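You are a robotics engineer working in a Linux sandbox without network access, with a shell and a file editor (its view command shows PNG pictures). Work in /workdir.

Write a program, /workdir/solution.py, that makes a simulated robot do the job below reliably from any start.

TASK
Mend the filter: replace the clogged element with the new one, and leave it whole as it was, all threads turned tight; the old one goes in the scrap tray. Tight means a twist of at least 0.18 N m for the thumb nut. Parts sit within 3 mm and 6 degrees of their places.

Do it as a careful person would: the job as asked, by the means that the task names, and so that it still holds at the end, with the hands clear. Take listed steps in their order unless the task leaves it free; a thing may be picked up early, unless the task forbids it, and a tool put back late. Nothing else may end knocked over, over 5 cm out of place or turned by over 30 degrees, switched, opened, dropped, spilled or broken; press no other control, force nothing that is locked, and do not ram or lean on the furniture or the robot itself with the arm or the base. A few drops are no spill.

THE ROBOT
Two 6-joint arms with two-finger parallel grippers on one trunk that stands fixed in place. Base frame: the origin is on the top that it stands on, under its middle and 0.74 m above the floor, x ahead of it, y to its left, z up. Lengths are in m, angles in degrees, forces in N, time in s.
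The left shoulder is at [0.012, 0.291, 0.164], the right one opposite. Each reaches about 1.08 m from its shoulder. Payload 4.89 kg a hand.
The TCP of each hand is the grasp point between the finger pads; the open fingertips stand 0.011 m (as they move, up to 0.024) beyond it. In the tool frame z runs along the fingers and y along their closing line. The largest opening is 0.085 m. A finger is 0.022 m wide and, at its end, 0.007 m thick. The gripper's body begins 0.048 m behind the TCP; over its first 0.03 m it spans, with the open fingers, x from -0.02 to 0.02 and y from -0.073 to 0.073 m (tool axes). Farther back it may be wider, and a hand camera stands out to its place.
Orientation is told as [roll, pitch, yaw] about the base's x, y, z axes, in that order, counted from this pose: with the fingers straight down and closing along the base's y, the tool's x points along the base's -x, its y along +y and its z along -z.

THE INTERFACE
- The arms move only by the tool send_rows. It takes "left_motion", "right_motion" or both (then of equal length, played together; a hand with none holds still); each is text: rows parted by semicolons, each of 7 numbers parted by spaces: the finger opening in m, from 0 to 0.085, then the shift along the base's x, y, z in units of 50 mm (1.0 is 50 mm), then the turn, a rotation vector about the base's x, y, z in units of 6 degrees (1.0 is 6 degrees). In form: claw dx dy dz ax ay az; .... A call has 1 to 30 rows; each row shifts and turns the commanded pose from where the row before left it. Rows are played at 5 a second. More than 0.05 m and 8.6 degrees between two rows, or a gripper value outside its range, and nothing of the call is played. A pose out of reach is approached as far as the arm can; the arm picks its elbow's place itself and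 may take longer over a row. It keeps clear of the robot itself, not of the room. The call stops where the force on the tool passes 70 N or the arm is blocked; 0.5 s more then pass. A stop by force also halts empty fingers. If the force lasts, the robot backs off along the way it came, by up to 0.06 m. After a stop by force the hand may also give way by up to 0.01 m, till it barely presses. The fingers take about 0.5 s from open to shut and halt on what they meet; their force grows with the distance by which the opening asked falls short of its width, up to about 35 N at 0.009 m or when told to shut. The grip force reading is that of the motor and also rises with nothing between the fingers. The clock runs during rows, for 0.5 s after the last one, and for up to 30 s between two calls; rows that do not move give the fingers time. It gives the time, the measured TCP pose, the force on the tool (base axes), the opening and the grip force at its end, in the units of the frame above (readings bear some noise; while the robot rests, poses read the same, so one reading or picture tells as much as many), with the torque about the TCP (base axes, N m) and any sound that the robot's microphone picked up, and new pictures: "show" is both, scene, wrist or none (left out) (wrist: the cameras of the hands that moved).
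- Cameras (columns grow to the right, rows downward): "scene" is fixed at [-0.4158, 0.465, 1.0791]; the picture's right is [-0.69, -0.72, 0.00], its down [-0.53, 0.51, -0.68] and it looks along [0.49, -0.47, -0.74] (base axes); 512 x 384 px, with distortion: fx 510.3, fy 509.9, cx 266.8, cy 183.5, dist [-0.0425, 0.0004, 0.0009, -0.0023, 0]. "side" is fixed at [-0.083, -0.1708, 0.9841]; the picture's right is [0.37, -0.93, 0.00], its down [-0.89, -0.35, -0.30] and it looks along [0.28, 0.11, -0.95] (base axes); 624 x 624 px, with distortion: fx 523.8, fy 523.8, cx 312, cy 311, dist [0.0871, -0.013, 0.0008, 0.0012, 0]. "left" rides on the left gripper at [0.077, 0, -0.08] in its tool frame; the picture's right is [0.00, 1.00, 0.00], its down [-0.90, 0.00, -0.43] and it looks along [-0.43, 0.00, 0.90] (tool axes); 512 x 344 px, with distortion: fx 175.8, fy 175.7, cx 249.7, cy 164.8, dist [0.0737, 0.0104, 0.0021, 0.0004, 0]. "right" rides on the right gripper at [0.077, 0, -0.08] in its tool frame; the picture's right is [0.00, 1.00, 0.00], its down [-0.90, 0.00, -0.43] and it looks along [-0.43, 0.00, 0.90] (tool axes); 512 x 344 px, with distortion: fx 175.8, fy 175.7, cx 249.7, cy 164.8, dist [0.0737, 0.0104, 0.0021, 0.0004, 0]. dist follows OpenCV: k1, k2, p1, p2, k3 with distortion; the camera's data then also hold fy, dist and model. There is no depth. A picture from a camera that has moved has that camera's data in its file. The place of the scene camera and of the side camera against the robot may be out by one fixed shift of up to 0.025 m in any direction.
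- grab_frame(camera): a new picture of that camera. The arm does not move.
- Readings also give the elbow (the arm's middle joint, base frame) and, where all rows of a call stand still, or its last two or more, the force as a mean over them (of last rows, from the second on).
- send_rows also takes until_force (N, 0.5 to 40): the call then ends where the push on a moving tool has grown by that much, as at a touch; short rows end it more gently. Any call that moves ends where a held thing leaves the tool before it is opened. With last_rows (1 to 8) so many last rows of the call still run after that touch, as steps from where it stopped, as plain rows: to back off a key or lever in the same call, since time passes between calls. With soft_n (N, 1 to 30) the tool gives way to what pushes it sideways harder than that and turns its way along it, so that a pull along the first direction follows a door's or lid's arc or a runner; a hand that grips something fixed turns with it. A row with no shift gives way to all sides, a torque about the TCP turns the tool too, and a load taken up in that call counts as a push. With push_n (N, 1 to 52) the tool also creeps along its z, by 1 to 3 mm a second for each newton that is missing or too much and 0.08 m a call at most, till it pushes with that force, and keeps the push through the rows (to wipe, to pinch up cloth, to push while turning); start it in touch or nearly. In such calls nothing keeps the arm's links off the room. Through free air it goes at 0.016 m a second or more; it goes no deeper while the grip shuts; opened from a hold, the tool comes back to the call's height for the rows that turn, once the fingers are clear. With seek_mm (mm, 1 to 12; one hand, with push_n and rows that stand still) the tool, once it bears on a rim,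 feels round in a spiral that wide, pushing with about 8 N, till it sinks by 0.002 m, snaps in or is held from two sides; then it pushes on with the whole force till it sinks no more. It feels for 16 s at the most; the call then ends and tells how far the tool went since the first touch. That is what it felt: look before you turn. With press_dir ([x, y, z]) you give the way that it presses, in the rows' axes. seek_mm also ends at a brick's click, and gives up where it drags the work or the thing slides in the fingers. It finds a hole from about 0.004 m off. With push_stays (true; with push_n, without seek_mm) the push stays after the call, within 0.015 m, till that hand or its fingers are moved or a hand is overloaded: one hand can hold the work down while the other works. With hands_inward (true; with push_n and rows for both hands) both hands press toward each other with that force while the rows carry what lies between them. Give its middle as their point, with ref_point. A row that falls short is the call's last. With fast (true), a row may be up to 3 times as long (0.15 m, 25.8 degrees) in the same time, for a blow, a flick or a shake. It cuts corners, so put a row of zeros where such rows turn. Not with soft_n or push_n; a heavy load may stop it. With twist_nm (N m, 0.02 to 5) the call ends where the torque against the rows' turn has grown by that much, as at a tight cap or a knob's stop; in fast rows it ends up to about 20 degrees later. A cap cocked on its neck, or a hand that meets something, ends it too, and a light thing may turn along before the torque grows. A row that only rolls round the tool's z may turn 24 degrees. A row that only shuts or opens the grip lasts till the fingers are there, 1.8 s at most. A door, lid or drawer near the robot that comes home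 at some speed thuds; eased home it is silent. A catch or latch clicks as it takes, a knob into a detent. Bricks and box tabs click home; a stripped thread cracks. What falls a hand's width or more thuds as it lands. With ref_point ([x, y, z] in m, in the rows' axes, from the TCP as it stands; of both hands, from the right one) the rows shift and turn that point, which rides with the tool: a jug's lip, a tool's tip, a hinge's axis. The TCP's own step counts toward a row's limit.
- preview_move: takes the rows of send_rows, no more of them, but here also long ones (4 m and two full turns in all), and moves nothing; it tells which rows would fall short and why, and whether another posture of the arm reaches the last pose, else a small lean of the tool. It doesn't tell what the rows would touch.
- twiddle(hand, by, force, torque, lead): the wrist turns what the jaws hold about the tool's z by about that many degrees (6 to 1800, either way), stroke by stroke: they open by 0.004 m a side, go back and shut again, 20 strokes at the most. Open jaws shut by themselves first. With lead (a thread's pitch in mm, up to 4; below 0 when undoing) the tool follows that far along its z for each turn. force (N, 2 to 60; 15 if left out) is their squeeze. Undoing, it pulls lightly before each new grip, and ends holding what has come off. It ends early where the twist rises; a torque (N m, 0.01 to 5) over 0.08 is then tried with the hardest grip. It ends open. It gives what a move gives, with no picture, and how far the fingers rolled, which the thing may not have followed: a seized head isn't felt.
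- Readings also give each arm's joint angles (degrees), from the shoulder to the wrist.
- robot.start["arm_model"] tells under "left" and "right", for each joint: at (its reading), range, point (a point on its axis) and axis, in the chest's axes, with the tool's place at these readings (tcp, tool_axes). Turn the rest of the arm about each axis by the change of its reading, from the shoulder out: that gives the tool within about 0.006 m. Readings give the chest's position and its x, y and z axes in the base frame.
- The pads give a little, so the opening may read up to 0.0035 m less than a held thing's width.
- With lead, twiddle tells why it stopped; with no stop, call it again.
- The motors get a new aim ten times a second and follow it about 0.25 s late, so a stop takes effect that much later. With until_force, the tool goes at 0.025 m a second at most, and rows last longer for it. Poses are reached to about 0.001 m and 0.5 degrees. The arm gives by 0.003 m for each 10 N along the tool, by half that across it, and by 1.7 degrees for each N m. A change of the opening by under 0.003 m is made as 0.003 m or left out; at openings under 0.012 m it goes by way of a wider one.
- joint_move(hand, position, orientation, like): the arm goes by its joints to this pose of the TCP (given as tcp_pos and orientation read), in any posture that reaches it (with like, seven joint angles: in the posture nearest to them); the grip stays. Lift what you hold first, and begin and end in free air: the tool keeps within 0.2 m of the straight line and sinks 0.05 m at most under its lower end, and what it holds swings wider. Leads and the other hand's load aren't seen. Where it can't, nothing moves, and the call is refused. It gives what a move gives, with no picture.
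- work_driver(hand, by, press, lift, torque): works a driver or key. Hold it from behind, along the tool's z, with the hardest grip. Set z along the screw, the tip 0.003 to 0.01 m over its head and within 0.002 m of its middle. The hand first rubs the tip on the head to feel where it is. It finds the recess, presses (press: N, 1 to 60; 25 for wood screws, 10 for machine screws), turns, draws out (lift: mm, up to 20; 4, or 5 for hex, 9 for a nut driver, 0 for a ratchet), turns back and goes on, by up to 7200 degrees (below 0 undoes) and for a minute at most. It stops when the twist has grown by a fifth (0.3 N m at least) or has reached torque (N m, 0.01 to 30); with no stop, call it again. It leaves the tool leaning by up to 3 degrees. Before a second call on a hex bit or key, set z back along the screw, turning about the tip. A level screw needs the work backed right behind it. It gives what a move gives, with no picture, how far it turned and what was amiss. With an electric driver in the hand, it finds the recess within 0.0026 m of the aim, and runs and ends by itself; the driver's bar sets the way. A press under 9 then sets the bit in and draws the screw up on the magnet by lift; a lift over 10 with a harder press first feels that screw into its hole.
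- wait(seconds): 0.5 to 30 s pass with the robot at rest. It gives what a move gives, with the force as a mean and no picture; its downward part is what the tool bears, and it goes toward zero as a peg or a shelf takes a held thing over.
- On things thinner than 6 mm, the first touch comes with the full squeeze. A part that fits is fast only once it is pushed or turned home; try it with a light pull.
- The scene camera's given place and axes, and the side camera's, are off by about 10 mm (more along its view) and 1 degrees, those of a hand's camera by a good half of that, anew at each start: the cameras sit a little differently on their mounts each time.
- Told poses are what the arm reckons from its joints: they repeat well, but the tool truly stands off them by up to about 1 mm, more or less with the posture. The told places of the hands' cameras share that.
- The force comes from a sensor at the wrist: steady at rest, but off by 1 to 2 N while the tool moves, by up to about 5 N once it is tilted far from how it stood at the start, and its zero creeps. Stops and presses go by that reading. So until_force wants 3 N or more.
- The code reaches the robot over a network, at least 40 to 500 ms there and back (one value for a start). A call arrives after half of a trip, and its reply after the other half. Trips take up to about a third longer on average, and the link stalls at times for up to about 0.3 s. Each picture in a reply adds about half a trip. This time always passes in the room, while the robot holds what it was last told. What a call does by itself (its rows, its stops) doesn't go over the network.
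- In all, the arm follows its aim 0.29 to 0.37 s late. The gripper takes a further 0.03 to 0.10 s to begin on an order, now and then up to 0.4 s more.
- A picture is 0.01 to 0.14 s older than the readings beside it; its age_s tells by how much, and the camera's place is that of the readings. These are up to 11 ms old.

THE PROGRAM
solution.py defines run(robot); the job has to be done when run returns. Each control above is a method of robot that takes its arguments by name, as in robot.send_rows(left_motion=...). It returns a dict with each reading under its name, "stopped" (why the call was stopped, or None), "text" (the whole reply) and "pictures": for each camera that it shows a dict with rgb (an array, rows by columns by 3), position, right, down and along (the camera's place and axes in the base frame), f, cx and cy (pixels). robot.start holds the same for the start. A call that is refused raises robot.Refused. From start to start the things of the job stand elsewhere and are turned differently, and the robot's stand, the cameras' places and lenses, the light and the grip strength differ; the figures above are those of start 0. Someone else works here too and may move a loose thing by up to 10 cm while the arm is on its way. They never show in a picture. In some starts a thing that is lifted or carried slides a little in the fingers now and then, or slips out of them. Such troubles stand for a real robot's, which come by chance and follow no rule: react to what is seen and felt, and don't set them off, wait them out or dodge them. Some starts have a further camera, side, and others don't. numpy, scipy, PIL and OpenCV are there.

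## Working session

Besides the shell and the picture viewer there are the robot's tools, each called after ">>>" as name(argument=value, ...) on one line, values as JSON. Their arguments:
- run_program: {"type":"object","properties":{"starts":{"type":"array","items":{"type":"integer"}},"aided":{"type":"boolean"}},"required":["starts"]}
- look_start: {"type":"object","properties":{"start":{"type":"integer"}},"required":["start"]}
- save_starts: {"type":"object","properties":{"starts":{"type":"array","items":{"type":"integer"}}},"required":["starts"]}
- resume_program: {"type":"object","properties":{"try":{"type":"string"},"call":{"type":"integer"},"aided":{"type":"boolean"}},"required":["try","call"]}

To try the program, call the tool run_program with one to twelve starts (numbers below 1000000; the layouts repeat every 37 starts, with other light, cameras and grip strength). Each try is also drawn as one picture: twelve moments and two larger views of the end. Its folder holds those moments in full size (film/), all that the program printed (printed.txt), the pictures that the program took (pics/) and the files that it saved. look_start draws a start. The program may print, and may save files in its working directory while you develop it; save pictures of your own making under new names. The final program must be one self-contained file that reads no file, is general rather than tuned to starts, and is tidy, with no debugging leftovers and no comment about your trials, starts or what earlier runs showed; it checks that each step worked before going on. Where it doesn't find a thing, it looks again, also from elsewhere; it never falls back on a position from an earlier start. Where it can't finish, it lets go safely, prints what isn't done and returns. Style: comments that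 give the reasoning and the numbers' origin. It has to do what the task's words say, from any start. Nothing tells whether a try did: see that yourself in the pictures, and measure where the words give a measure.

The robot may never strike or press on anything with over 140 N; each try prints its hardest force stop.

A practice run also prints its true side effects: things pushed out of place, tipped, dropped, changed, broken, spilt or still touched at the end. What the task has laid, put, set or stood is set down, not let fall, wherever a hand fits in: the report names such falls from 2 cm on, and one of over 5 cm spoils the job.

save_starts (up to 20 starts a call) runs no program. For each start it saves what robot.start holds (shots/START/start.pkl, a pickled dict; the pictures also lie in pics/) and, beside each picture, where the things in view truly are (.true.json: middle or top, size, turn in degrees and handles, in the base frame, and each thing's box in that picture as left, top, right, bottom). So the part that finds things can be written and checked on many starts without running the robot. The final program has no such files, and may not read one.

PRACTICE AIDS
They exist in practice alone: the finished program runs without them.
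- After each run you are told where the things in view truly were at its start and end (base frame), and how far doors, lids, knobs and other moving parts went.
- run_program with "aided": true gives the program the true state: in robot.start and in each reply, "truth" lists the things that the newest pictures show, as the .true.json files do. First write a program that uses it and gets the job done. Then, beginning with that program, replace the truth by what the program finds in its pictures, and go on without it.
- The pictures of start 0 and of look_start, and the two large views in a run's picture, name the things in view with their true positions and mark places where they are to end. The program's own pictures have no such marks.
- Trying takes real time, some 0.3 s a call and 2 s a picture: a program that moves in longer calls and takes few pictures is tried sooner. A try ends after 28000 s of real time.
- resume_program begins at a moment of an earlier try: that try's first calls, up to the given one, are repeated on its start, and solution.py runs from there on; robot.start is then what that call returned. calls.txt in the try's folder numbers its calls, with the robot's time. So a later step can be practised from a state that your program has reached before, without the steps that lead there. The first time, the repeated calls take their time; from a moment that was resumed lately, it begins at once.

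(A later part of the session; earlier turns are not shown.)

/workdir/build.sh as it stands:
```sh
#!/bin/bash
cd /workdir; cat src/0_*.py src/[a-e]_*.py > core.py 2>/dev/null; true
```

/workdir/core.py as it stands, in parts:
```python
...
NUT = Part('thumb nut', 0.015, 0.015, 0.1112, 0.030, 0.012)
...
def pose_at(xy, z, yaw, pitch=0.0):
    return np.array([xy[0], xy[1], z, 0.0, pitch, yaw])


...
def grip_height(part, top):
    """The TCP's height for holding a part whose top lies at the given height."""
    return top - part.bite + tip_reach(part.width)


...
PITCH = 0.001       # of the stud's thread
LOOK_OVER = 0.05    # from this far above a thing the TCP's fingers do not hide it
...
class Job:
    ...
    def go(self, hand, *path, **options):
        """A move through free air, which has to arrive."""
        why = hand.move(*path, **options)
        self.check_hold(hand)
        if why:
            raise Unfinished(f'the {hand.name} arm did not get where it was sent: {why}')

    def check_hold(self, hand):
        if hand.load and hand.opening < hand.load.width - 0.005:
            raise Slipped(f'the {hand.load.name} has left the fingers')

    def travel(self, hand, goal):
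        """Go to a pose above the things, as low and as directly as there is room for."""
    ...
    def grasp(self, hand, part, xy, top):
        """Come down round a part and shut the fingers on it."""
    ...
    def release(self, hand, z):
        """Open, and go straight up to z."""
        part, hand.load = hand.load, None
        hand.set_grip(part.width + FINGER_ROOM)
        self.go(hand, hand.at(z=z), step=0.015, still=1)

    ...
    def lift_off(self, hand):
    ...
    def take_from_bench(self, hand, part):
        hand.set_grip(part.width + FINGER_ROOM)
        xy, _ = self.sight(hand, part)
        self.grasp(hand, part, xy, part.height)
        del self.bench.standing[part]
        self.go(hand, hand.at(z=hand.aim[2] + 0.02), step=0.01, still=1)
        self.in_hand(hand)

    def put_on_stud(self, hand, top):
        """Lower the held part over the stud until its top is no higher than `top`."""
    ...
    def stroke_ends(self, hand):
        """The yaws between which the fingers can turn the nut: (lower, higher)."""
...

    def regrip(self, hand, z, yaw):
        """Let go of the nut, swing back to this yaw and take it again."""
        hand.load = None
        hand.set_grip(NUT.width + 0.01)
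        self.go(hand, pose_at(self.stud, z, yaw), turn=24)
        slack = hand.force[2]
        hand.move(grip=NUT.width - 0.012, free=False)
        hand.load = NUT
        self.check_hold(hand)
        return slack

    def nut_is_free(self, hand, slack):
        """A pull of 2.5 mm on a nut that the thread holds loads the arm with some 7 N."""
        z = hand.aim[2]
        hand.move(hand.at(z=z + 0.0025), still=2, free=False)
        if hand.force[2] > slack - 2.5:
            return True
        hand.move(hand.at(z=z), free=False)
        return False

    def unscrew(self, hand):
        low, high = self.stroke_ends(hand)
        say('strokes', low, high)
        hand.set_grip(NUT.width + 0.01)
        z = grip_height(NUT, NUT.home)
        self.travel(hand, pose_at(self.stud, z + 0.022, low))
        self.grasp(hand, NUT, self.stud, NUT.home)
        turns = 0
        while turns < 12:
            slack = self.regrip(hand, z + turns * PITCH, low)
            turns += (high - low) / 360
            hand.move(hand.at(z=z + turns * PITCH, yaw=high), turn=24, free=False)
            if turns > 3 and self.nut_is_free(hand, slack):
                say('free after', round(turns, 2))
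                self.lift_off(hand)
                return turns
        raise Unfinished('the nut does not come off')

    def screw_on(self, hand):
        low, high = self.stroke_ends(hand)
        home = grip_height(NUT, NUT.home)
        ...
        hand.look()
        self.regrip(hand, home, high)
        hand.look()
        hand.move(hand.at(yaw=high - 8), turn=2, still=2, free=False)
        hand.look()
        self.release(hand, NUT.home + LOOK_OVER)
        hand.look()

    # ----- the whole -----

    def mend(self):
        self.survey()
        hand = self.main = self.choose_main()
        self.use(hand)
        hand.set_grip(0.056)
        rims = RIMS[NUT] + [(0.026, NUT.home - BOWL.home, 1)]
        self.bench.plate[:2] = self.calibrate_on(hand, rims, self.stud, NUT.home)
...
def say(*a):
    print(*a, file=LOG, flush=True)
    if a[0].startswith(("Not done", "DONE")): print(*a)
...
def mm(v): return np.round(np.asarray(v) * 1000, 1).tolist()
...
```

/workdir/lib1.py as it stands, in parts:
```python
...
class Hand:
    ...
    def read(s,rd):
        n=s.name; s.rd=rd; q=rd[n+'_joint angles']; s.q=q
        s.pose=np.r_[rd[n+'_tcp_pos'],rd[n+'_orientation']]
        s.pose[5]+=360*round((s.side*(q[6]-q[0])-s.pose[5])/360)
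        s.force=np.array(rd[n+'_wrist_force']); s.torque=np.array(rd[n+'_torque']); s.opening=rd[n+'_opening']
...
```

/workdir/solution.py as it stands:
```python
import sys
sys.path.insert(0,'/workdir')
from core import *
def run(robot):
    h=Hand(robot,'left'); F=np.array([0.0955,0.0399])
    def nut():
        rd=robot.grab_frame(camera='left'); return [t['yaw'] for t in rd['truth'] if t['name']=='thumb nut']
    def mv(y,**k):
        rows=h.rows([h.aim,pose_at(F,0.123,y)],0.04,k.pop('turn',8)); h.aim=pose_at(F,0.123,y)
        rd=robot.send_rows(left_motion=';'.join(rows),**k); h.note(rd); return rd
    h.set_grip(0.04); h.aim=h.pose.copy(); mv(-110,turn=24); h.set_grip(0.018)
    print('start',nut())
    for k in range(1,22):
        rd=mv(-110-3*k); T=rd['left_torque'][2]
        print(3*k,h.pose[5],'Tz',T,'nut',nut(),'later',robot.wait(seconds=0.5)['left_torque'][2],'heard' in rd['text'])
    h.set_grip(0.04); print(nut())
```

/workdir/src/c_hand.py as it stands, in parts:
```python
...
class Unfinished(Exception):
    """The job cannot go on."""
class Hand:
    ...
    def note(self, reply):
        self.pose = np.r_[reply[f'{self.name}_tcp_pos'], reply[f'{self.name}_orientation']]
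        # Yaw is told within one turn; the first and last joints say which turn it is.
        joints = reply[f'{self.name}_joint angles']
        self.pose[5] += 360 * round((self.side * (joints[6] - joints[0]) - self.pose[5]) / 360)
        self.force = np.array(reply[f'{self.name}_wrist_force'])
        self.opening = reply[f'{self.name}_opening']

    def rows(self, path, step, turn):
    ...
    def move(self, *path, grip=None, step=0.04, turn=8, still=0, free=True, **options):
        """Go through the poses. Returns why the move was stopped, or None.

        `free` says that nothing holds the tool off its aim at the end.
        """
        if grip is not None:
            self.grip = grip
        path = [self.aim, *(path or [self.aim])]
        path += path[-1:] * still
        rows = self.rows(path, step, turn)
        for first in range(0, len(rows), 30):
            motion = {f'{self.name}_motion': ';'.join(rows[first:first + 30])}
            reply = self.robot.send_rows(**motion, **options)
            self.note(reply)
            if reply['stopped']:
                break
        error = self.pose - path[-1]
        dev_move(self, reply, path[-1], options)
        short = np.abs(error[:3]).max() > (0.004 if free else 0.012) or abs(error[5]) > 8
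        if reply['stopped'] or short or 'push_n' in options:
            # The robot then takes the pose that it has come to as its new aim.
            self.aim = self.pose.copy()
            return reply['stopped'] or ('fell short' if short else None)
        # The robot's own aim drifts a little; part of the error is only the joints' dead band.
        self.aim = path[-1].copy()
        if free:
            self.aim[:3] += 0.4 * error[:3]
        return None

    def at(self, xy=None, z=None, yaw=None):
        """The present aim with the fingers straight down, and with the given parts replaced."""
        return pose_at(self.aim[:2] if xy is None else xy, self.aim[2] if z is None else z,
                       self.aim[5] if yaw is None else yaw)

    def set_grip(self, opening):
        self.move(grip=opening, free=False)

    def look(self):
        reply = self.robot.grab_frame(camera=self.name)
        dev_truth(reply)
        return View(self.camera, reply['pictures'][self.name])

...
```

```bash
cd /workdir; sed -n 420,453p runs/019_start77/calls.txt | cut -c1-200; tail -50 runs/019_start77/log.txt | cut -c1-220
```

```text
420 619.5 s send_rows
421 620.8 s send_rows
422 622.2 s send_rows
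423 623.5 s send_rows
424 624.6 s send_rows
425 625.9 s send_rows
426 627.4 s send_rows
427 628.7 s send_rows
428 629.8 s send_rows
429 631.0 s send_rows
430 632.6 s send_rows
431 633.9 s send_rows
432 635.0 s send_rows
433 636.1 s send_rows
434 636.2 s grab_frame
435 637.3 s send_rows
436 638.4 s send_rows
437 639.4 s send_rows
438 640.5 s send_rows
439 640.6 s grab_frame
440 642.1 s send_rows
441 643.0 s send_rows
442 644.1 s send_rows
443 644.1 s grab_frame
444 646.0 s send_rows
445 646.1 s grab_frame
446 647.2 s send_rows
447 648.7 s send_rows
448 648.7 s grab_frame
449 650.0 s send_rows
450 652.1 s send_rows
451 654.5 s send_rows
452 655.3 s send_rows
453 659.0 s send_rows
    l 632.6 [96.2, 39.9, 123.5] [-0.1, -0.3, -180.2] err [1.1, -0.6, 0.3] F [0.2, 0.4, 0.0] Tz 0.0 op 0.0396 
    l 633.9 [94.8, 40.5, 123.7] [0.0, -0.3, -109.8] err [-0.3, -0.0, 0.0] F [0.4, 0.7, 0.6] Tz 0.01 op 0.0396 
    l 635.0 [95.1, 40.4, 123.9] [0.1, -0.3, -110.3] err [0.1, -0.1, 0.2] F [2.0, -0.1, 0.8] Tz 0.03 op 0.0296 
    l 636.1 [94.9, 39.6, 124.0] [0.2, -0.3, -142.6] err [-0.2, -0.9, 1.0] F [0.9, -0.9, 0.9] Tz -0.18 op 0.0292 {'twist_nm': 0.12} stopped in row 3 (left hand): the torque grew by the amount asked; the commanded pose is 
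run down 6.04 stopped in row 3 (left hand): the torque grew by the amount asked; the commanded pose is now the measured one
        true new element [0.095, 0.04, 0.056] 75.0 0
        true spring seat [0.096, 0.04, 0.086] -82.0 0
        true filter bowl [0.095, 0.04, 0.064] -80.0 0
        true thumb nut [0.095, 0.04, 0.104] -126.0 0
        true clogged element [0.029, -0.231, 0.028] -91.0 0
    l 637.3 [94.9, 39.7, 124.0] [0.2, -0.3, -138.8] err [0.0, 0.1, 0.0] F [0.4, 0.6, 0.1] Tz 0.0 op 0.04 
    l 638.4 [95.3, 41.3, 123.0] [0.1, 0.1, -106.4] err [0.2, 0.8, 0.1] F [1.0, 0.8, 0.4] Tz 0.0 op 0.04 
    l 639.4 [95.3, 41.3, 123.2] [0.2, 0.1, -106.4] err [0.1, 0.5, 0.3] F [1.4, 0.3, 0.2] Tz 0.02 op 0.0292 
    l 640.5 [95.4, 41.3, 123.2] [0.1, 0.1, -109.5] err [0.2, 0.5, 0.3] F [0.8, 0.2, -0.2] Tz -0.21 op 0.0292 {'twist_nm': 0.25} stopped in row 3 (left hand): the torque grew by the amount asked; the commanded pose is now
tighten -0.5 stopped in row 3 (left hand): the torque grew by the amount asked; the commanded pose is now the measured one
        true new element [0.095, 0.04, 0.056] 75.0 0
        true spring seat [0.096, 0.04, 0.086] -82.0 0
        true filter bowl [0.095, 0.04, 0.064] -80.0 0
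        true thumb nut [0.095, 0.04, 0.104] -125.0 0
        true clogged element [0.029, -0.231, 0.028] -91.0 0
    l 642.1 [95.4, 41.3, 123.1] [0.1, 0.1, -109.3] err [0.0, 0.0, -0.1] F [0.2, 0.3, -0.7] Tz 0.02 op 0.04 
    l 643.0 [95.4, 40.5, 122.8] [0.1, 0.1, -109.3] err [0.3, -0.0, -0.1] F [0.4, 0.5, -0.4] Tz 0.0 op 0.04 
    l 644.1 [95.4, 40.4, 122.9] [0.1, 0.1, -109.7] err [0.2, -0.1, 0.0] F [-0.3, 2.0, 2.5] Tz -0.01 op 0.0289 
        true new element [0.095, 0.04, 0.056] 75.0 0
        true spring seat [0.096, 0.04, 0.086] -82.0 0
        true filter bowl [0.095, 0.04, 0.064] -80.0 0
        true thumb nut [0.095, 0.04, 0.104] -125.0 0
        true clogged element [0.029, -0.231, 0.028] -91.0 0
    l 646.0 [95.5, 40.5, 122.8] [0.1, 0.1, -117.2] err [0.3, -0.0, -0.1] F [-0.1, 2.0, 1.9] Tz 0.21 op 0.0289 
        true new element [0.095, 0.04, 0.056] 75.0 0
        true spring seat [0.096, 0.04, 0.086] -82.0 0
        true filter bowl [0.095, 0.04, 0.064] -80.0 0
        true thumb nut [0.095, 0.04, 0.104] -132.0 0
        true clogged element [0.029, -0.231, 0.028] -91.0 0
    l 647.2 [95.5, 40.5, 122.8] [0.1, 0.1, -117.7] err [0.3, -0.0, -0.1] F [0.5, 0.9, -0.1] Tz 0.01 op 0.0481 
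    l 648.7 [95.0, 40.6, 160.9] [0.1, 0.1, -117.7] err [-0.2, 0.1, -0.3] F [0.4, 1.0, -0.2] Tz -0.02 op 0.0481 
        true new element [0.095, 0.04, 0.056] 75.0 0
        true spring seat [0.096, 0.04, 0.086] -82.0 0
        true filter bowl [0.095, 0.04, 0.064] -80.0 0
        true thumb nut [0.095, 0.04, 0.104] -132.0 0
        true clogged element [0.029, -0.231, 0.028] -91.0 0
    l 650.0 [95.0, 40.6, 160.9] [0.1, 0.1, -117.7] err [-0.1, 0.0, -0.2] F [0.5, 0.7, -0.4] Tz -0.02 op 0.0118 
  travel [24.5, 11.0] 0.0 3 161.1
    l 652.1 [94.9, 40.6, 147.6] [0.0, 0.1, -144.6] err [-0.2, 0.1, 0.0] F [0.1, 0.3, 0.4] Tz 0.01 op 0.0118 
    l 654.5 [95.3, 40.0, 135.6] [0.0, 0.0, -144.5] err [0.2, -0.5, 4.0] F [0.5, 0.6, 0.7] Tz 0.02 op 0.0118 {'until_force': 4} stopped in row 9 (left hand): the force on the tool changed by as much as was asked; the comm
    l 655.3 [95.2, 40.7, 147.8] [0.1, 0.0, -144.5] err [-0.1, 0.7, 0.2] F [-0.1, 0.2, -0.4] Tz -0.01 op 0.0118 
top 0.0
DONE top diff -0.1
  travel [11.1, 185.2] 0.0 3 360.0
    l 659.0 [189.5, 170.1, 359.6] [-0.1, 0.0, -90.2] err [-0.5, 0.1, -0.4] F [0.5, 0.2, -0.3] Tz 0.0 op 0.0118 
```

```bash
cd /workdir; grep -n "free after" -B48 -A6 runs/019_start74/log.txt | cut -c1-150 | grep -v true
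```

```text
85-    l 60.2 [145.3, -8.6, 139.5] [0.1, -0.2, -212.0] err [-0.0, 0.1, 0.3] F [0.5, 0.6, -0.2] Tz 0.0 op 0.0405 
86-    l 62.8 [145.4, -8.5, 123.3] [0.1, -0.2, -212.0] err [0.1, 0.2, 0.4] F [0.0, 0.5, 0.8] Tz 0.01 op 0.0405 {'until_force': 6}
87-    l 64.7 [145.2, -8.9, 123.5] [0.3, -0.3, -212.0] err [-0.2, -0.3, 0.4] F [-4.0, -0.5, 1.5] Tz 0.05 op 0.0299 
88-    l 66.8 [145.2, -8.9, 123.5] [0.3, -0.3, -212.0] err [-0.2, -0.3, 0.4] F [0.0, 0.6, 0.8] Tz 0.0 op 0.0399 
89-    l 67.8 [145.2, -8.9, 123.5] [0.3, -0.2, -212.0] err [-0.1, -0.2, 0.6] F [0.1, 0.9, 0.6] Tz 0.0 op 0.0399 
90-    l 69.0 [145.4, -9.0, 123.4] [0.3, -0.3, -212.1] err [0.1, -0.2, 0.3] F [-2.9, 0.3, 3.5] Tz -0.01 op 0.0299 
91-    l 71.2 [145.0, -8.8, 123.7] [0.2, -0.1, -68.3] err [-0.3, -0.0, 0.4] F [-2.4, 1.8, 4.5] Tz -0.05 op 0.0299 
92-    l 72.8 [145.0, -8.8, 123.7] [0.3, -0.1, -68.1] err [-0.3, -0.0, 0.4] F [0.7, 0.4, 0.2] Tz -0.01 op 0.0396 
93-    l 74.8 [145.7, -8.9, 122.6] [0.1, -0.1, -212.4] err [0.4, -0.2, -0.7] F [0.5, 0.0, 0.1] Tz -0.01 op 0.0399 
94-    l 76.1 [145.4, -9.3, 123.0] [0.2, -0.1, -212.4] err [-0.1, -0.5, -0.0] F [-1.3, -2.1, 0.9] Tz -0.03 op 0.0299 
95-    l 78.1 [144.7, -8.5, 123.2] [0.3, 0.0, -68.2] err [-0.8, 0.3, -0.5] F [-4.0, -0.5, 0.6] Tz -0.04 op 0.0299 
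96-    l 79.7 [144.7, -8.5, 123.2] [0.3, 0.0, -67.9] err [-0.8, 0.3, -0.5] F [0.1, 0.4, 0.2] Tz -0.01 op 0.0396 
97-    l 81.9 [145.8, -8.4, 123.1] [0.2, -0.2, -212.2] err [0.5, 0.3, -0.6] F [0.6, 0.1, -0.3] Tz 0.0 op 0.0396 
98-    l 83.1 [145.2, -8.9, 123.6] [0.4, -0.2, -212.2] err [-0.3, -0.3, 0.1] F [-1.7, -1.8, 0.6] Tz 0.0 op 0.0296 
99-    l 85.2 [144.7, -8.5, 123.9] [0.2, -0.1, -68.1] err [-0.8, 0.1, -0.2] F [-3.0, -0.3, 0.0] Tz -0.03 op 0.0292 
100-    l 86.9 [144.7, -8.5, 123.8] [0.3, -0.2, -67.8] err [-0.8, 0.1, -0.3] F [0.7, 0.2, -0.3] Tz -0.01 op 0.0405 
101-    l 88.9 [145.9, -8.6, 124.1] [0.1, -0.2, -212.1] err [0.6, 0.1, 0.0] F [0.5, 0.6, 0.0] Tz -0.02 op 0.0405 
102-    l 90.1 [145.5, -9.2, 124.6] [0.3, -0.1, -212.0] err [-0.1, -0.5, 0.5] F [-1.1, -2.1, 0.5] Tz -0.01 op 0.0292 
103-    l 92.2 [144.9, -8.6, 125.1] [0.3, 0.0, -68.2] err [-0.7, 0.1, 0.6] F [-4.6, -0.7, -0.3] Tz -0.04 op 0.0292 
104-    l 93.8 [144.8, -8.6, 125.0] [0.3, 0.0, -67.9] err [-0.8, 0.1, 0.5] F [0.4, 0.1, -0.6] Tz -0.01 op 0.0399 
105-    l 95.8 [145.6, -8.6, 124.8] [0.2, 0.0, -212.2] err [0.3, 0.1, 0.3] F [-0.2, 0.4, 0.1] Tz -0.01 op 0.0399 
106-    l 97.0 [145.3, -9.2, 125.0] [0.4, 0.1, -212.2] err [-0.1, -0.5, 0.4] F [-1.5, -2.2, 0.8] Tz -0.02 op 0.0296 
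107-    l 99.1 [144.9, -8.7, 125.4] [0.3, -0.1, -68.3] err [-0.5, -0.0, 0.5] F [-3.8, -0.5, 2.2] Tz -0.04 op 0.0296 
108-    l 100.7 [144.9, -8.7, 125.3] [0.3, -0.1, -68.1] err [-0.5, -0.0, 0.4] F [0.5, -0.2, -0.3] Tz 0.0 op 0.0405 
109-    l 102.8 [145.8, -8.7, 124.3] [0.1, -0.1, -212.4] err [0.5, 0.0, -0.6] F [-0.2, 0.4, 0.1] Tz 0.0 op 0.0405 
110-    l 104.0 [145.2, -9.2, 124.9] [0.3, -0.1, -212.4] err [-0.3, -0.5, 0.2] F [-1.6, -2.1, 0.6] Tz 0.02 op 0.0299 
111-    l 106.0 [144.8, -8.8, 125.2] [0.3, 0.0, -68.3] err [-0.7, -0.1, -0.1] F [-3.9, -1.1, 0.0] Tz -0.05 op 0.0299 
112-    l 107.7 [144.7, -8.8, 125.1] [0.3, 0.0, -68.1] err [-0.8, -0.1, -0.2] F [0.2, 0.2, -0.5] Tz -0.02 op 0.0396 
113-    l 109.7 [145.8, -8.7, 124.9] [0.2, 0.0, -212.3] err [0.5, 0.0, -0.4] F [0.3, 0.2, -0.1] Tz -0.01 op 0.0396 
114-    l 110.9 [145.5, -9.2, 125.3] [0.4, 0.1, -212.2] err [-0.0, -0.5, 0.2] F [-1.7, -1.7, 0.8] Tz 0.01 op 0.0299 
115-    l 113.1 [144.8, -8.6, 125.6] [0.3, -0.2, -68.0] err [-0.7, 0.1, -0.1] F [-3.6, -0.6, 0.1] Tz -0.04 op 0.0299 
116-    l 114.8 [144.8, -8.6, 125.6] [0.3, -0.2, -67.8] err [-0.7, 0.1, -0.1] F [-0.3, 0.3, -0.4] Tz 0.0 op 0.0396 
117-    l 116.8 [145.8, -8.4, 125.9] [0.1, -0.2, -212.1] err [0.5, 0.3, 0.2] F [0.1, 0.4, -0.4] Tz -0.01 op 0.0399 
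118-    l 118.0 [145.3, -9.1, 125.9] [0.3, -0.2, -212.1] err [-0.2, -0.5, 0.1] F [-1.1, -1.8, 0.2] Tz 0.0 op 0.0296 
119-    l 120.2 [144.8, -8.8, 126.4] [0.2, -0.1, -68.1] err [-0.7, -0.2, 0.3] F [-3.1, 0.4, 0.1] Tz -0.05 op 0.0296 
120-    l 121.6 [144.8, -8.8, 126.4] [0.3, -0.1, -68.0] err [-0.7, -0.2, -2.2] F [-2.0, -0.7, -4.7] Tz 0.0 op 0.0296 
121-    l 122.6 [144.8, -8.8, 126.4] [0.3, -0.1, -68.0] err [-0.7, -0.2, 0.3] F [-3.7, -0.4, -0.1] Tz -0.01 op 0.0296 
122-    l 123.8 [145.7, -8.5, 126.5] [0.3, -0.1, -67.9] err [0.2, 0.1, 0.4] F [0.4, 0.8, -0.5] Tz -0.01 op 0.0405 
123-    l 125.9 [145.7, -8.6, 126.3] [0.0, -0.1, -212.4] err [0.4, 0.1, 0.2] F [0.5, 0.2, -0.3] Tz 0.0 op 0.0405 
124-    l 127.1 [145.6, -9.1, 126.4] [0.2, -0.1, -212.4] err [0.1, -0.4, 0.2] F [-1.1, -2.0, 0.5] Tz -0.02 op 0.0287 
125-    l 129.1 [144.8, -8.7, 127.0] [0.4, 0.1, -67.9] err [-0.7, -0.0, 0.5] F [-4.3, -0.1, -0.1] Tz -0.05 op 0.0287 
126-    l 130.6 [144.8, -8.7, 127.0] [0.3, 0.1, -67.7] err [-0.7, -0.0, -2.0] F [-2.5, -1.8, -7.6] Tz -0.02 op 0.0287 
127-    l 131.6 [144.8, -8.7, 127.0] [0.3, 0.1, -67.7] err [-0.7, -0.0, 0.5] F [-3.9, 0.2, 0.4] Tz -0.02 op 0.0287 
128-    l 132.8 [145.8, -8.7, 126.9] [0.3, 0.1, -68.2] err [0.3, -0.0, 0.4] F [0.2, 0.1, 0.1] Tz -0.02 op 0.0399 
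129-    l 134.9 [145.6, -8.6, 127.4] [0.2, 0.0, -212.3] err [0.3, 0.1, 0.9] F [-0.1, 0.3, -0.3] Tz -0.01 op 0.0399 
130-    l 136.1 [145.4, -9.0, 127.7] [0.4, 0.0, -212.3] err [-0.0, -0.3, 0.8] F [-1.7, -1.9, 0.2] Tz 0.01 op 0.0296 
131-    l 138.1 [144.8, -8.6, 127.9] [0.2, -0.2, -68.6] err [-0.6, 0.1, 1.0] F [-3.6, -0.1, 2.8] Tz -0.07 op 0.0296 
132-    l 139.5 [144.8, -8.7, 127.9] [0.3, -0.1, -68.5] err [-0.6, -0.0, -1.5] F [-2.3, -0.6, -1.9] Tz -0.04 op 0.0296 
133:free after 4.0
134-    l 140.8 [144.9, -8.3, 129.2] [0.0, 0.0, -68.4] err [-0.4, 0.4, -17.5] F [-0.7, 2.1, 1.7] Tz -0.03 op 0.0292 {'until_force': 15} stopped in row
135-Not done: the thumb nut does not come off the stud.
```

```bash
cd /workdir; grep -n "free after" -B22 -A6 runs/019_start77/log.txt | cut -c1-150 | grep -v true; grep -v "^  " runs/019_start77/log.txt | cut -c1-150
```

```text
221-    l 221.6 [95.1, 40.4, 128.3] [0.0, 0.1, -180.4] err [0.0, -0.1, 0.2] F [0.2, 0.4, -0.2] Tz 0.01 op 0.0407 
222-    l 222.7 [95.1, 39.9, 128.6] [0.1, 0.1, -180.4] err [0.0, -0.6, 0.4] F [0.2, -2.0, 0.6] Tz 0.01 op 0.03 
223-    l 224.0 [95.1, 39.9, 128.8] [0.2, -0.1, -110.4] err [0.0, -0.6, 0.5] F [-1.7, -3.3, 2.4] Tz -0.04 op 0.03 
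224-    l 225.3 [95.1, 39.9, 128.8] [0.3, -0.2, -110.3] err [0.0, -0.6, -2.0] F [-1.3, -5.2, -6.2] Tz -0.04 op 0.03 
225-    l 226.2 [95.1, 40.0, 128.8] [0.4, -0.2, -110.3] err [0.0, -0.5, 0.5] F [-2.1, -3.2, 0.1] Tz -0.02 op 0.03 
226-    l 227.2 [95.6, 41.1, 127.8] [0.1, 0.2, -110.3] err [0.5, 0.6, -0.5] F [-0.1, 0.1, -0.2] Tz 0.0 op 0.0396 
227-    l 228.5 [95.2, 41.1, 128.5] [0.0, 0.2, -180.4] err [0.1, 0.6, 0.2] F [0.4, -0.1, -0.2] Tz -0.02 op 0.0396 
228-    l 229.6 [95.2, 40.2, 128.9] [0.2, 0.2, -180.4] err [0.1, -0.6, 0.5] F [0.1, -2.5, 0.2] Tz 0.01 op 0.0289 
229-    l 230.9 [95.1, 40.2, 129.1] [0.3, 0.0, -110.2] err [-0.0, -0.6, 0.6] F [-1.8, -2.6, 1.8] Tz -0.05 op 0.0289 
230-    l 232.2 [95.1, 40.3, 129.1] [0.3, 0.0, -110.1] err [-0.0, -0.5, -1.9] F [-1.1, -3.9, -3.6] Tz 0.0 op 0.0289 
231-    l 233.1 [95.1, 40.3, 129.1] [0.3, 0.0, -110.1] err [-0.0, -0.5, 0.6] F [-1.8, -2.5, 1.9] Tz -0.01 op 0.0292 
232-    l 234.6 [95.1, 40.3, 129.1] [0.3, 0.1, -110.1] err [-0.0, -0.5, 0.6] F [0.2, 0.4, -0.6] Tz -0.02 op 0.04 
233-    l 235.8 [95.3, 40.0, 127.8] [0.3, 0.0, -180.3] err [0.2, -0.5, -0.7] F [0.1, 0.3, -0.2] Tz 0.01 op 0.04 
234-    l 236.9 [95.3, 40.0, 128.0] [0.3, 0.0, -180.2] err [0.1, -0.3, -0.2] F [0.0, 0.0, 0.7] Tz 0.0 op 0.0296 
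235-    l 238.3 [95.3, 39.9, 128.2] [0.3, 0.0, -110.5] err [0.1, -0.4, -0.5] F [0.0, 0.3, 0.3] Tz -0.03 op 0.0296 
236-    l 239.6 [95.3, 39.9, 128.3] [0.3, 0.0, -110.5] err [0.1, -0.4, -2.9] F [0.3, -0.3, -9.4] Tz 0.02 op 0.0296 
237-    l 241.3 [95.3, 39.9, 128.2] [0.3, 0.0, -110.5] err [0.1, -0.4, -0.5] F [0.0, 0.4, 0.2] Tz 0.02 op 0.0296 
238-    l 243.3 [95.1, 40.0, 129.4] [0.3, 0.0, -110.0] err [-0.1, -0.3, 0.7] F [0.0, 0.4, -0.1] Tz 0.01 op 0.0407 
239-    l 244.5 [95.2, 40.5, 128.4] [0.2, 0.0, -180.4] err [0.1, -0.0, -0.3] F [0.2, 0.5, 0.2] Tz 0.01 op 0.0407 
240-    l 245.6 [95.2, 40.1, 128.8] [0.3, 0.0, -180.4] err [0.1, -0.4, 0.2] F [-0.3, -2.0, 1.2] Tz -0.01 op 0.03 
241-    l 246.9 [95.2, 40.6, 129.1] [0.2, -0.1, -110.6] err [0.1, 0.1, 0.2] F [-0.6, -1.7, 0.7] Tz 0.0 op 0.03 
242-    l 248.2 [95.2, 40.3, 131.7] [0.2, -0.1, -110.1] err [0.1, -0.2, 0.3] F [-0.1, 0.6, -0.6] Tz -0.02 op 0.03 
243:free after 6.03
244-    l 249.8 [95.2, 40.6, 146.8] [0.2, -0.1, -110.1] err [0.1, 0.1, 0.1] F [0.3, 0.3, -0.9] Tz -0.02 op 0.03 {'until_force': 15}
card [ 0.242  0.107 -6.   ] 0.51
filter [ 0.094  0.037 10.   ] 0.34
tray [ 2.90e-02 -2.31e-01 -5.00e+01] 0.71
element [0.063 0.188 0.   ] 0.78
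merit left 4 [55.0, -1000.0]
merit right 4 [-1000.0, 45.9]
calibrated left [95.1, 40.5] 0.42 [3.3, 1.9, 6.3]
again [ 0.239  0.105 -6.   ] [0.095 0.041 0.   ]
top 0.1
strokes -180 -110
free after 6.03
in hand thumb nut [-0.5, 0.5] 1.02 0.03
in hand thumb nut [-0.7, -0.2] 1.05 0.03
stand thumb nut True 0.0
stood thumb nut [179.7, 112.6] [-0.3, 0.6] 0.89
on filter bowl [0.2, 0.2] 1.01
in hand bowl [-0.9, -0.2] 0.79 0.0529
in hand bowl [-0.6, -0.2] 0.89 0.0529
stand bowl True 0.3
stood bowl [96.2, -79.7] [0.2, 0.3] 0.92
on filter spring seat [0.3, -0.0] 0.7
in hand spring seat [-1.2, -0.2] 0.88 0.0178
in hand spring seat [-2.2, 0.3] 0.76 0.0178
stand spring seat True 0.6
stood spring seat [11.6, 124.1] [-0.4, 0.1] 1.15
on filter clogged element [0.6, 0.1] 1.01
in hand clogged element [0.3, -0.3] 1.22 0.0392
in hand clogged element [-0.0, -0.4] 1.26 0.0392
stand clogged element True -0.6
stood clogged element [28.9, -230.1] [-0.1, 0.6] 1.25
calibrated right [62.6, 188.6] 0.09 [-2.3, 5.4, -2.3]
sight new element [62.9, 188.4] [0.3, -0.2] 1.18
in hand new element [1.8, 0.2] 1.06 0.0389
in hand new element [2.4, 0.2] 1.08 0.0389
on stud new element True -1.2 [0.6, 0.1]
fitted new element [0.1, -0.6] 1.01
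sight spring seat [11.4, 124.3] [-0.2, 0.2] 1.14
in hand spring seat [-1.0, 1.2] 0.73 0.0178
in hand spring seat [0.0, -0.3] 0.93 0.0178
on stud spring seat True -0.1 [1.0, -0.4]
fitted spring seat [1.2, -0.3] 0.46
sight bowl [96.3, -79.8] [0.1, -0.1] 0.94
in hand bowl [-0.6, -0.3] 0.72 0.0525
in hand bowl [-1.2, -0.5] 0.8 0.0525
on stud bowl True 0.1 [0.5, -0.9]
fitted bowl [0.4, -0.2] 1.0
sight thumb nut [179.8, 112.7] [0.2, 0.1] 0.91
in hand thumb nut [-0.4, -0.1] 1.03 0.03
in hand thumb nut [-0.1, -0.2] 1.08 0.03
on stud thumb nut True -0.3 [0.4, -0.3]
run down 6.04 stopped in row 3 (left hand): the torque grew by the amount asked; the commanded pose is now the measured one
tighten -0.5 stopped in row 3 (left hand): the torque grew by the amount asked; the commanded pose is now the measured one
top 0.0
DONE top diff -0.1
```

```bash
cd /workdir; python - <<'EOF'
import re
p='src/c_hand.py'; s=open(p).read()
s=s.replace("""        self.opening = reply[f'{self.name}_opening']
""","""        self.twist = reply[f'{self.name}_torque'][2]
        self.opening = reply[f'{self.name}_opening']
""")
s=s.replace("""            self.aim[:3] += 0.4 * error[:3]
""","""            self.aim[:3] += 0.4 * error[:3]
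            self.aim[3:] += np.where(np.abs(error[3:]) > 0.7, error[3:], 0)
""")
open(p,'w').write(s)
p='src/d_job.py'; s=open(p).read()
a=s.index("    def regrip(self"); b=s.index("    # ----- the whole -----")
s=s[:a]+'''    def regrip(self, hand, z, yaw):
        """Let go of the nut, swing back to this yaw and take it again."""
        hand.load = None
        hand.set_grip(NUT.width + 0.01)
        self.go(hand, pose_at(self.stud, z, yaw), turn=24)
        hand.set_grip(NUT.width - 0.012)
        hand.load = NUT
        self.check_hold(hand)

    def stroke(self, hand, z, yaw, **options):
        """Turn the held nut to this yaw. The nut draws the hand toward the stud's true axis."""
        start = hand.pose[:2]
        why = hand.move(pose_at(self.stud, z, yaw), turn=24, free=False, **options)
        self.bench.plate[:2] += 0.3 * ((start + hand.pose[:2]) / 2 - self.stud)
        return why

    def nut_is_free(self, hand):
        """Pull by 3.5 mm, which is some 10 N if the thread holds, and see if the hand rises."""
        z, before = hand.aim[2], hand.pose[2]
        hand.move(hand.at(z=z + 0.0035), still=1, free=False)
        if hand.pose[2] - before > 0.0018 and hand.force[2] > -3:
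            return True
        hand.move(hand.at(z=z), free=False)
        return False

    def unscrew(self, hand):
        low, high = self.stroke_ends(hand)
        say('strokes', low, high)
        hand.set_grip(NUT.width + 0.01)
        z = grip_height(NUT, NUT.home)
        self.travel(hand, pose_at(self.stud, z + 0.022, low))
        self.grasp(hand, NUT, self.stud, NUT.home)
        turns = 0
        while turns < 12:
            if turns:
                self.regrip(hand, z + turns * PITCH, low)
            turns += (high - low) / 360
            self.stroke(hand, z + turns * PITCH, high)
            if turns > 5 and self.nut_is_free(hand):
                say('free after', round(turns, 2), mm(self.stud))
                self.lift_off(hand)
                return turns
        raise Unfinished('the nut does not come off')

    def tighten(self, hand, z, yaw):
        """Turn on in small steps; returns the greatest twist that the wrist has felt."""
        self.regrip(hand, z, yaw)
        idle, most = hand.twist, 0
        for step in range(1, 13):
            hand.move(hand.at(yaw=yaw - 3 * step), free=False)
            most = max(most, hand.twist - idle)
            if most > 0.4:
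                break
        say('tighten', 3 * step, round(most, 2), round(idle, 2))
        return most

    def screw_on(self, hand):
        low, high = self.stroke_ends(hand)
        home = grip_height(NUT, NUT.home)
        self.take_from_bench(hand, NUT)
        self.put_on_stud(hand, NUT.home + 0.007)
        self.bench.stack_top = NUT.home
        z, turns = hand.pose[2], 0
        while turns < 12:
            start = hand.aim[5]
            z = max(home, z - (start - low) / 360 * PITCH)
            why = self.stroke(hand, z - 0.0005, low, twist_nm=0.12)
            turns += (start - hand.pose[5]) / 360
            if why:
                say('run down', round(turns, 2), mm(self.stud))
                if self.tighten(hand, z, high) > 0.27:
                    self.release(hand, NUT.home + LOOK_OVER)
                    hand.look()
                    return
            self.regrip(hand, z, high)
        raise Unfinished('the nut does not get tight')

'''+s[b:]
open(p,'w').write(s)
EOF
./build.sh; cp core.py solution.py; python -c "import core"; nproc
```

```text
2
```

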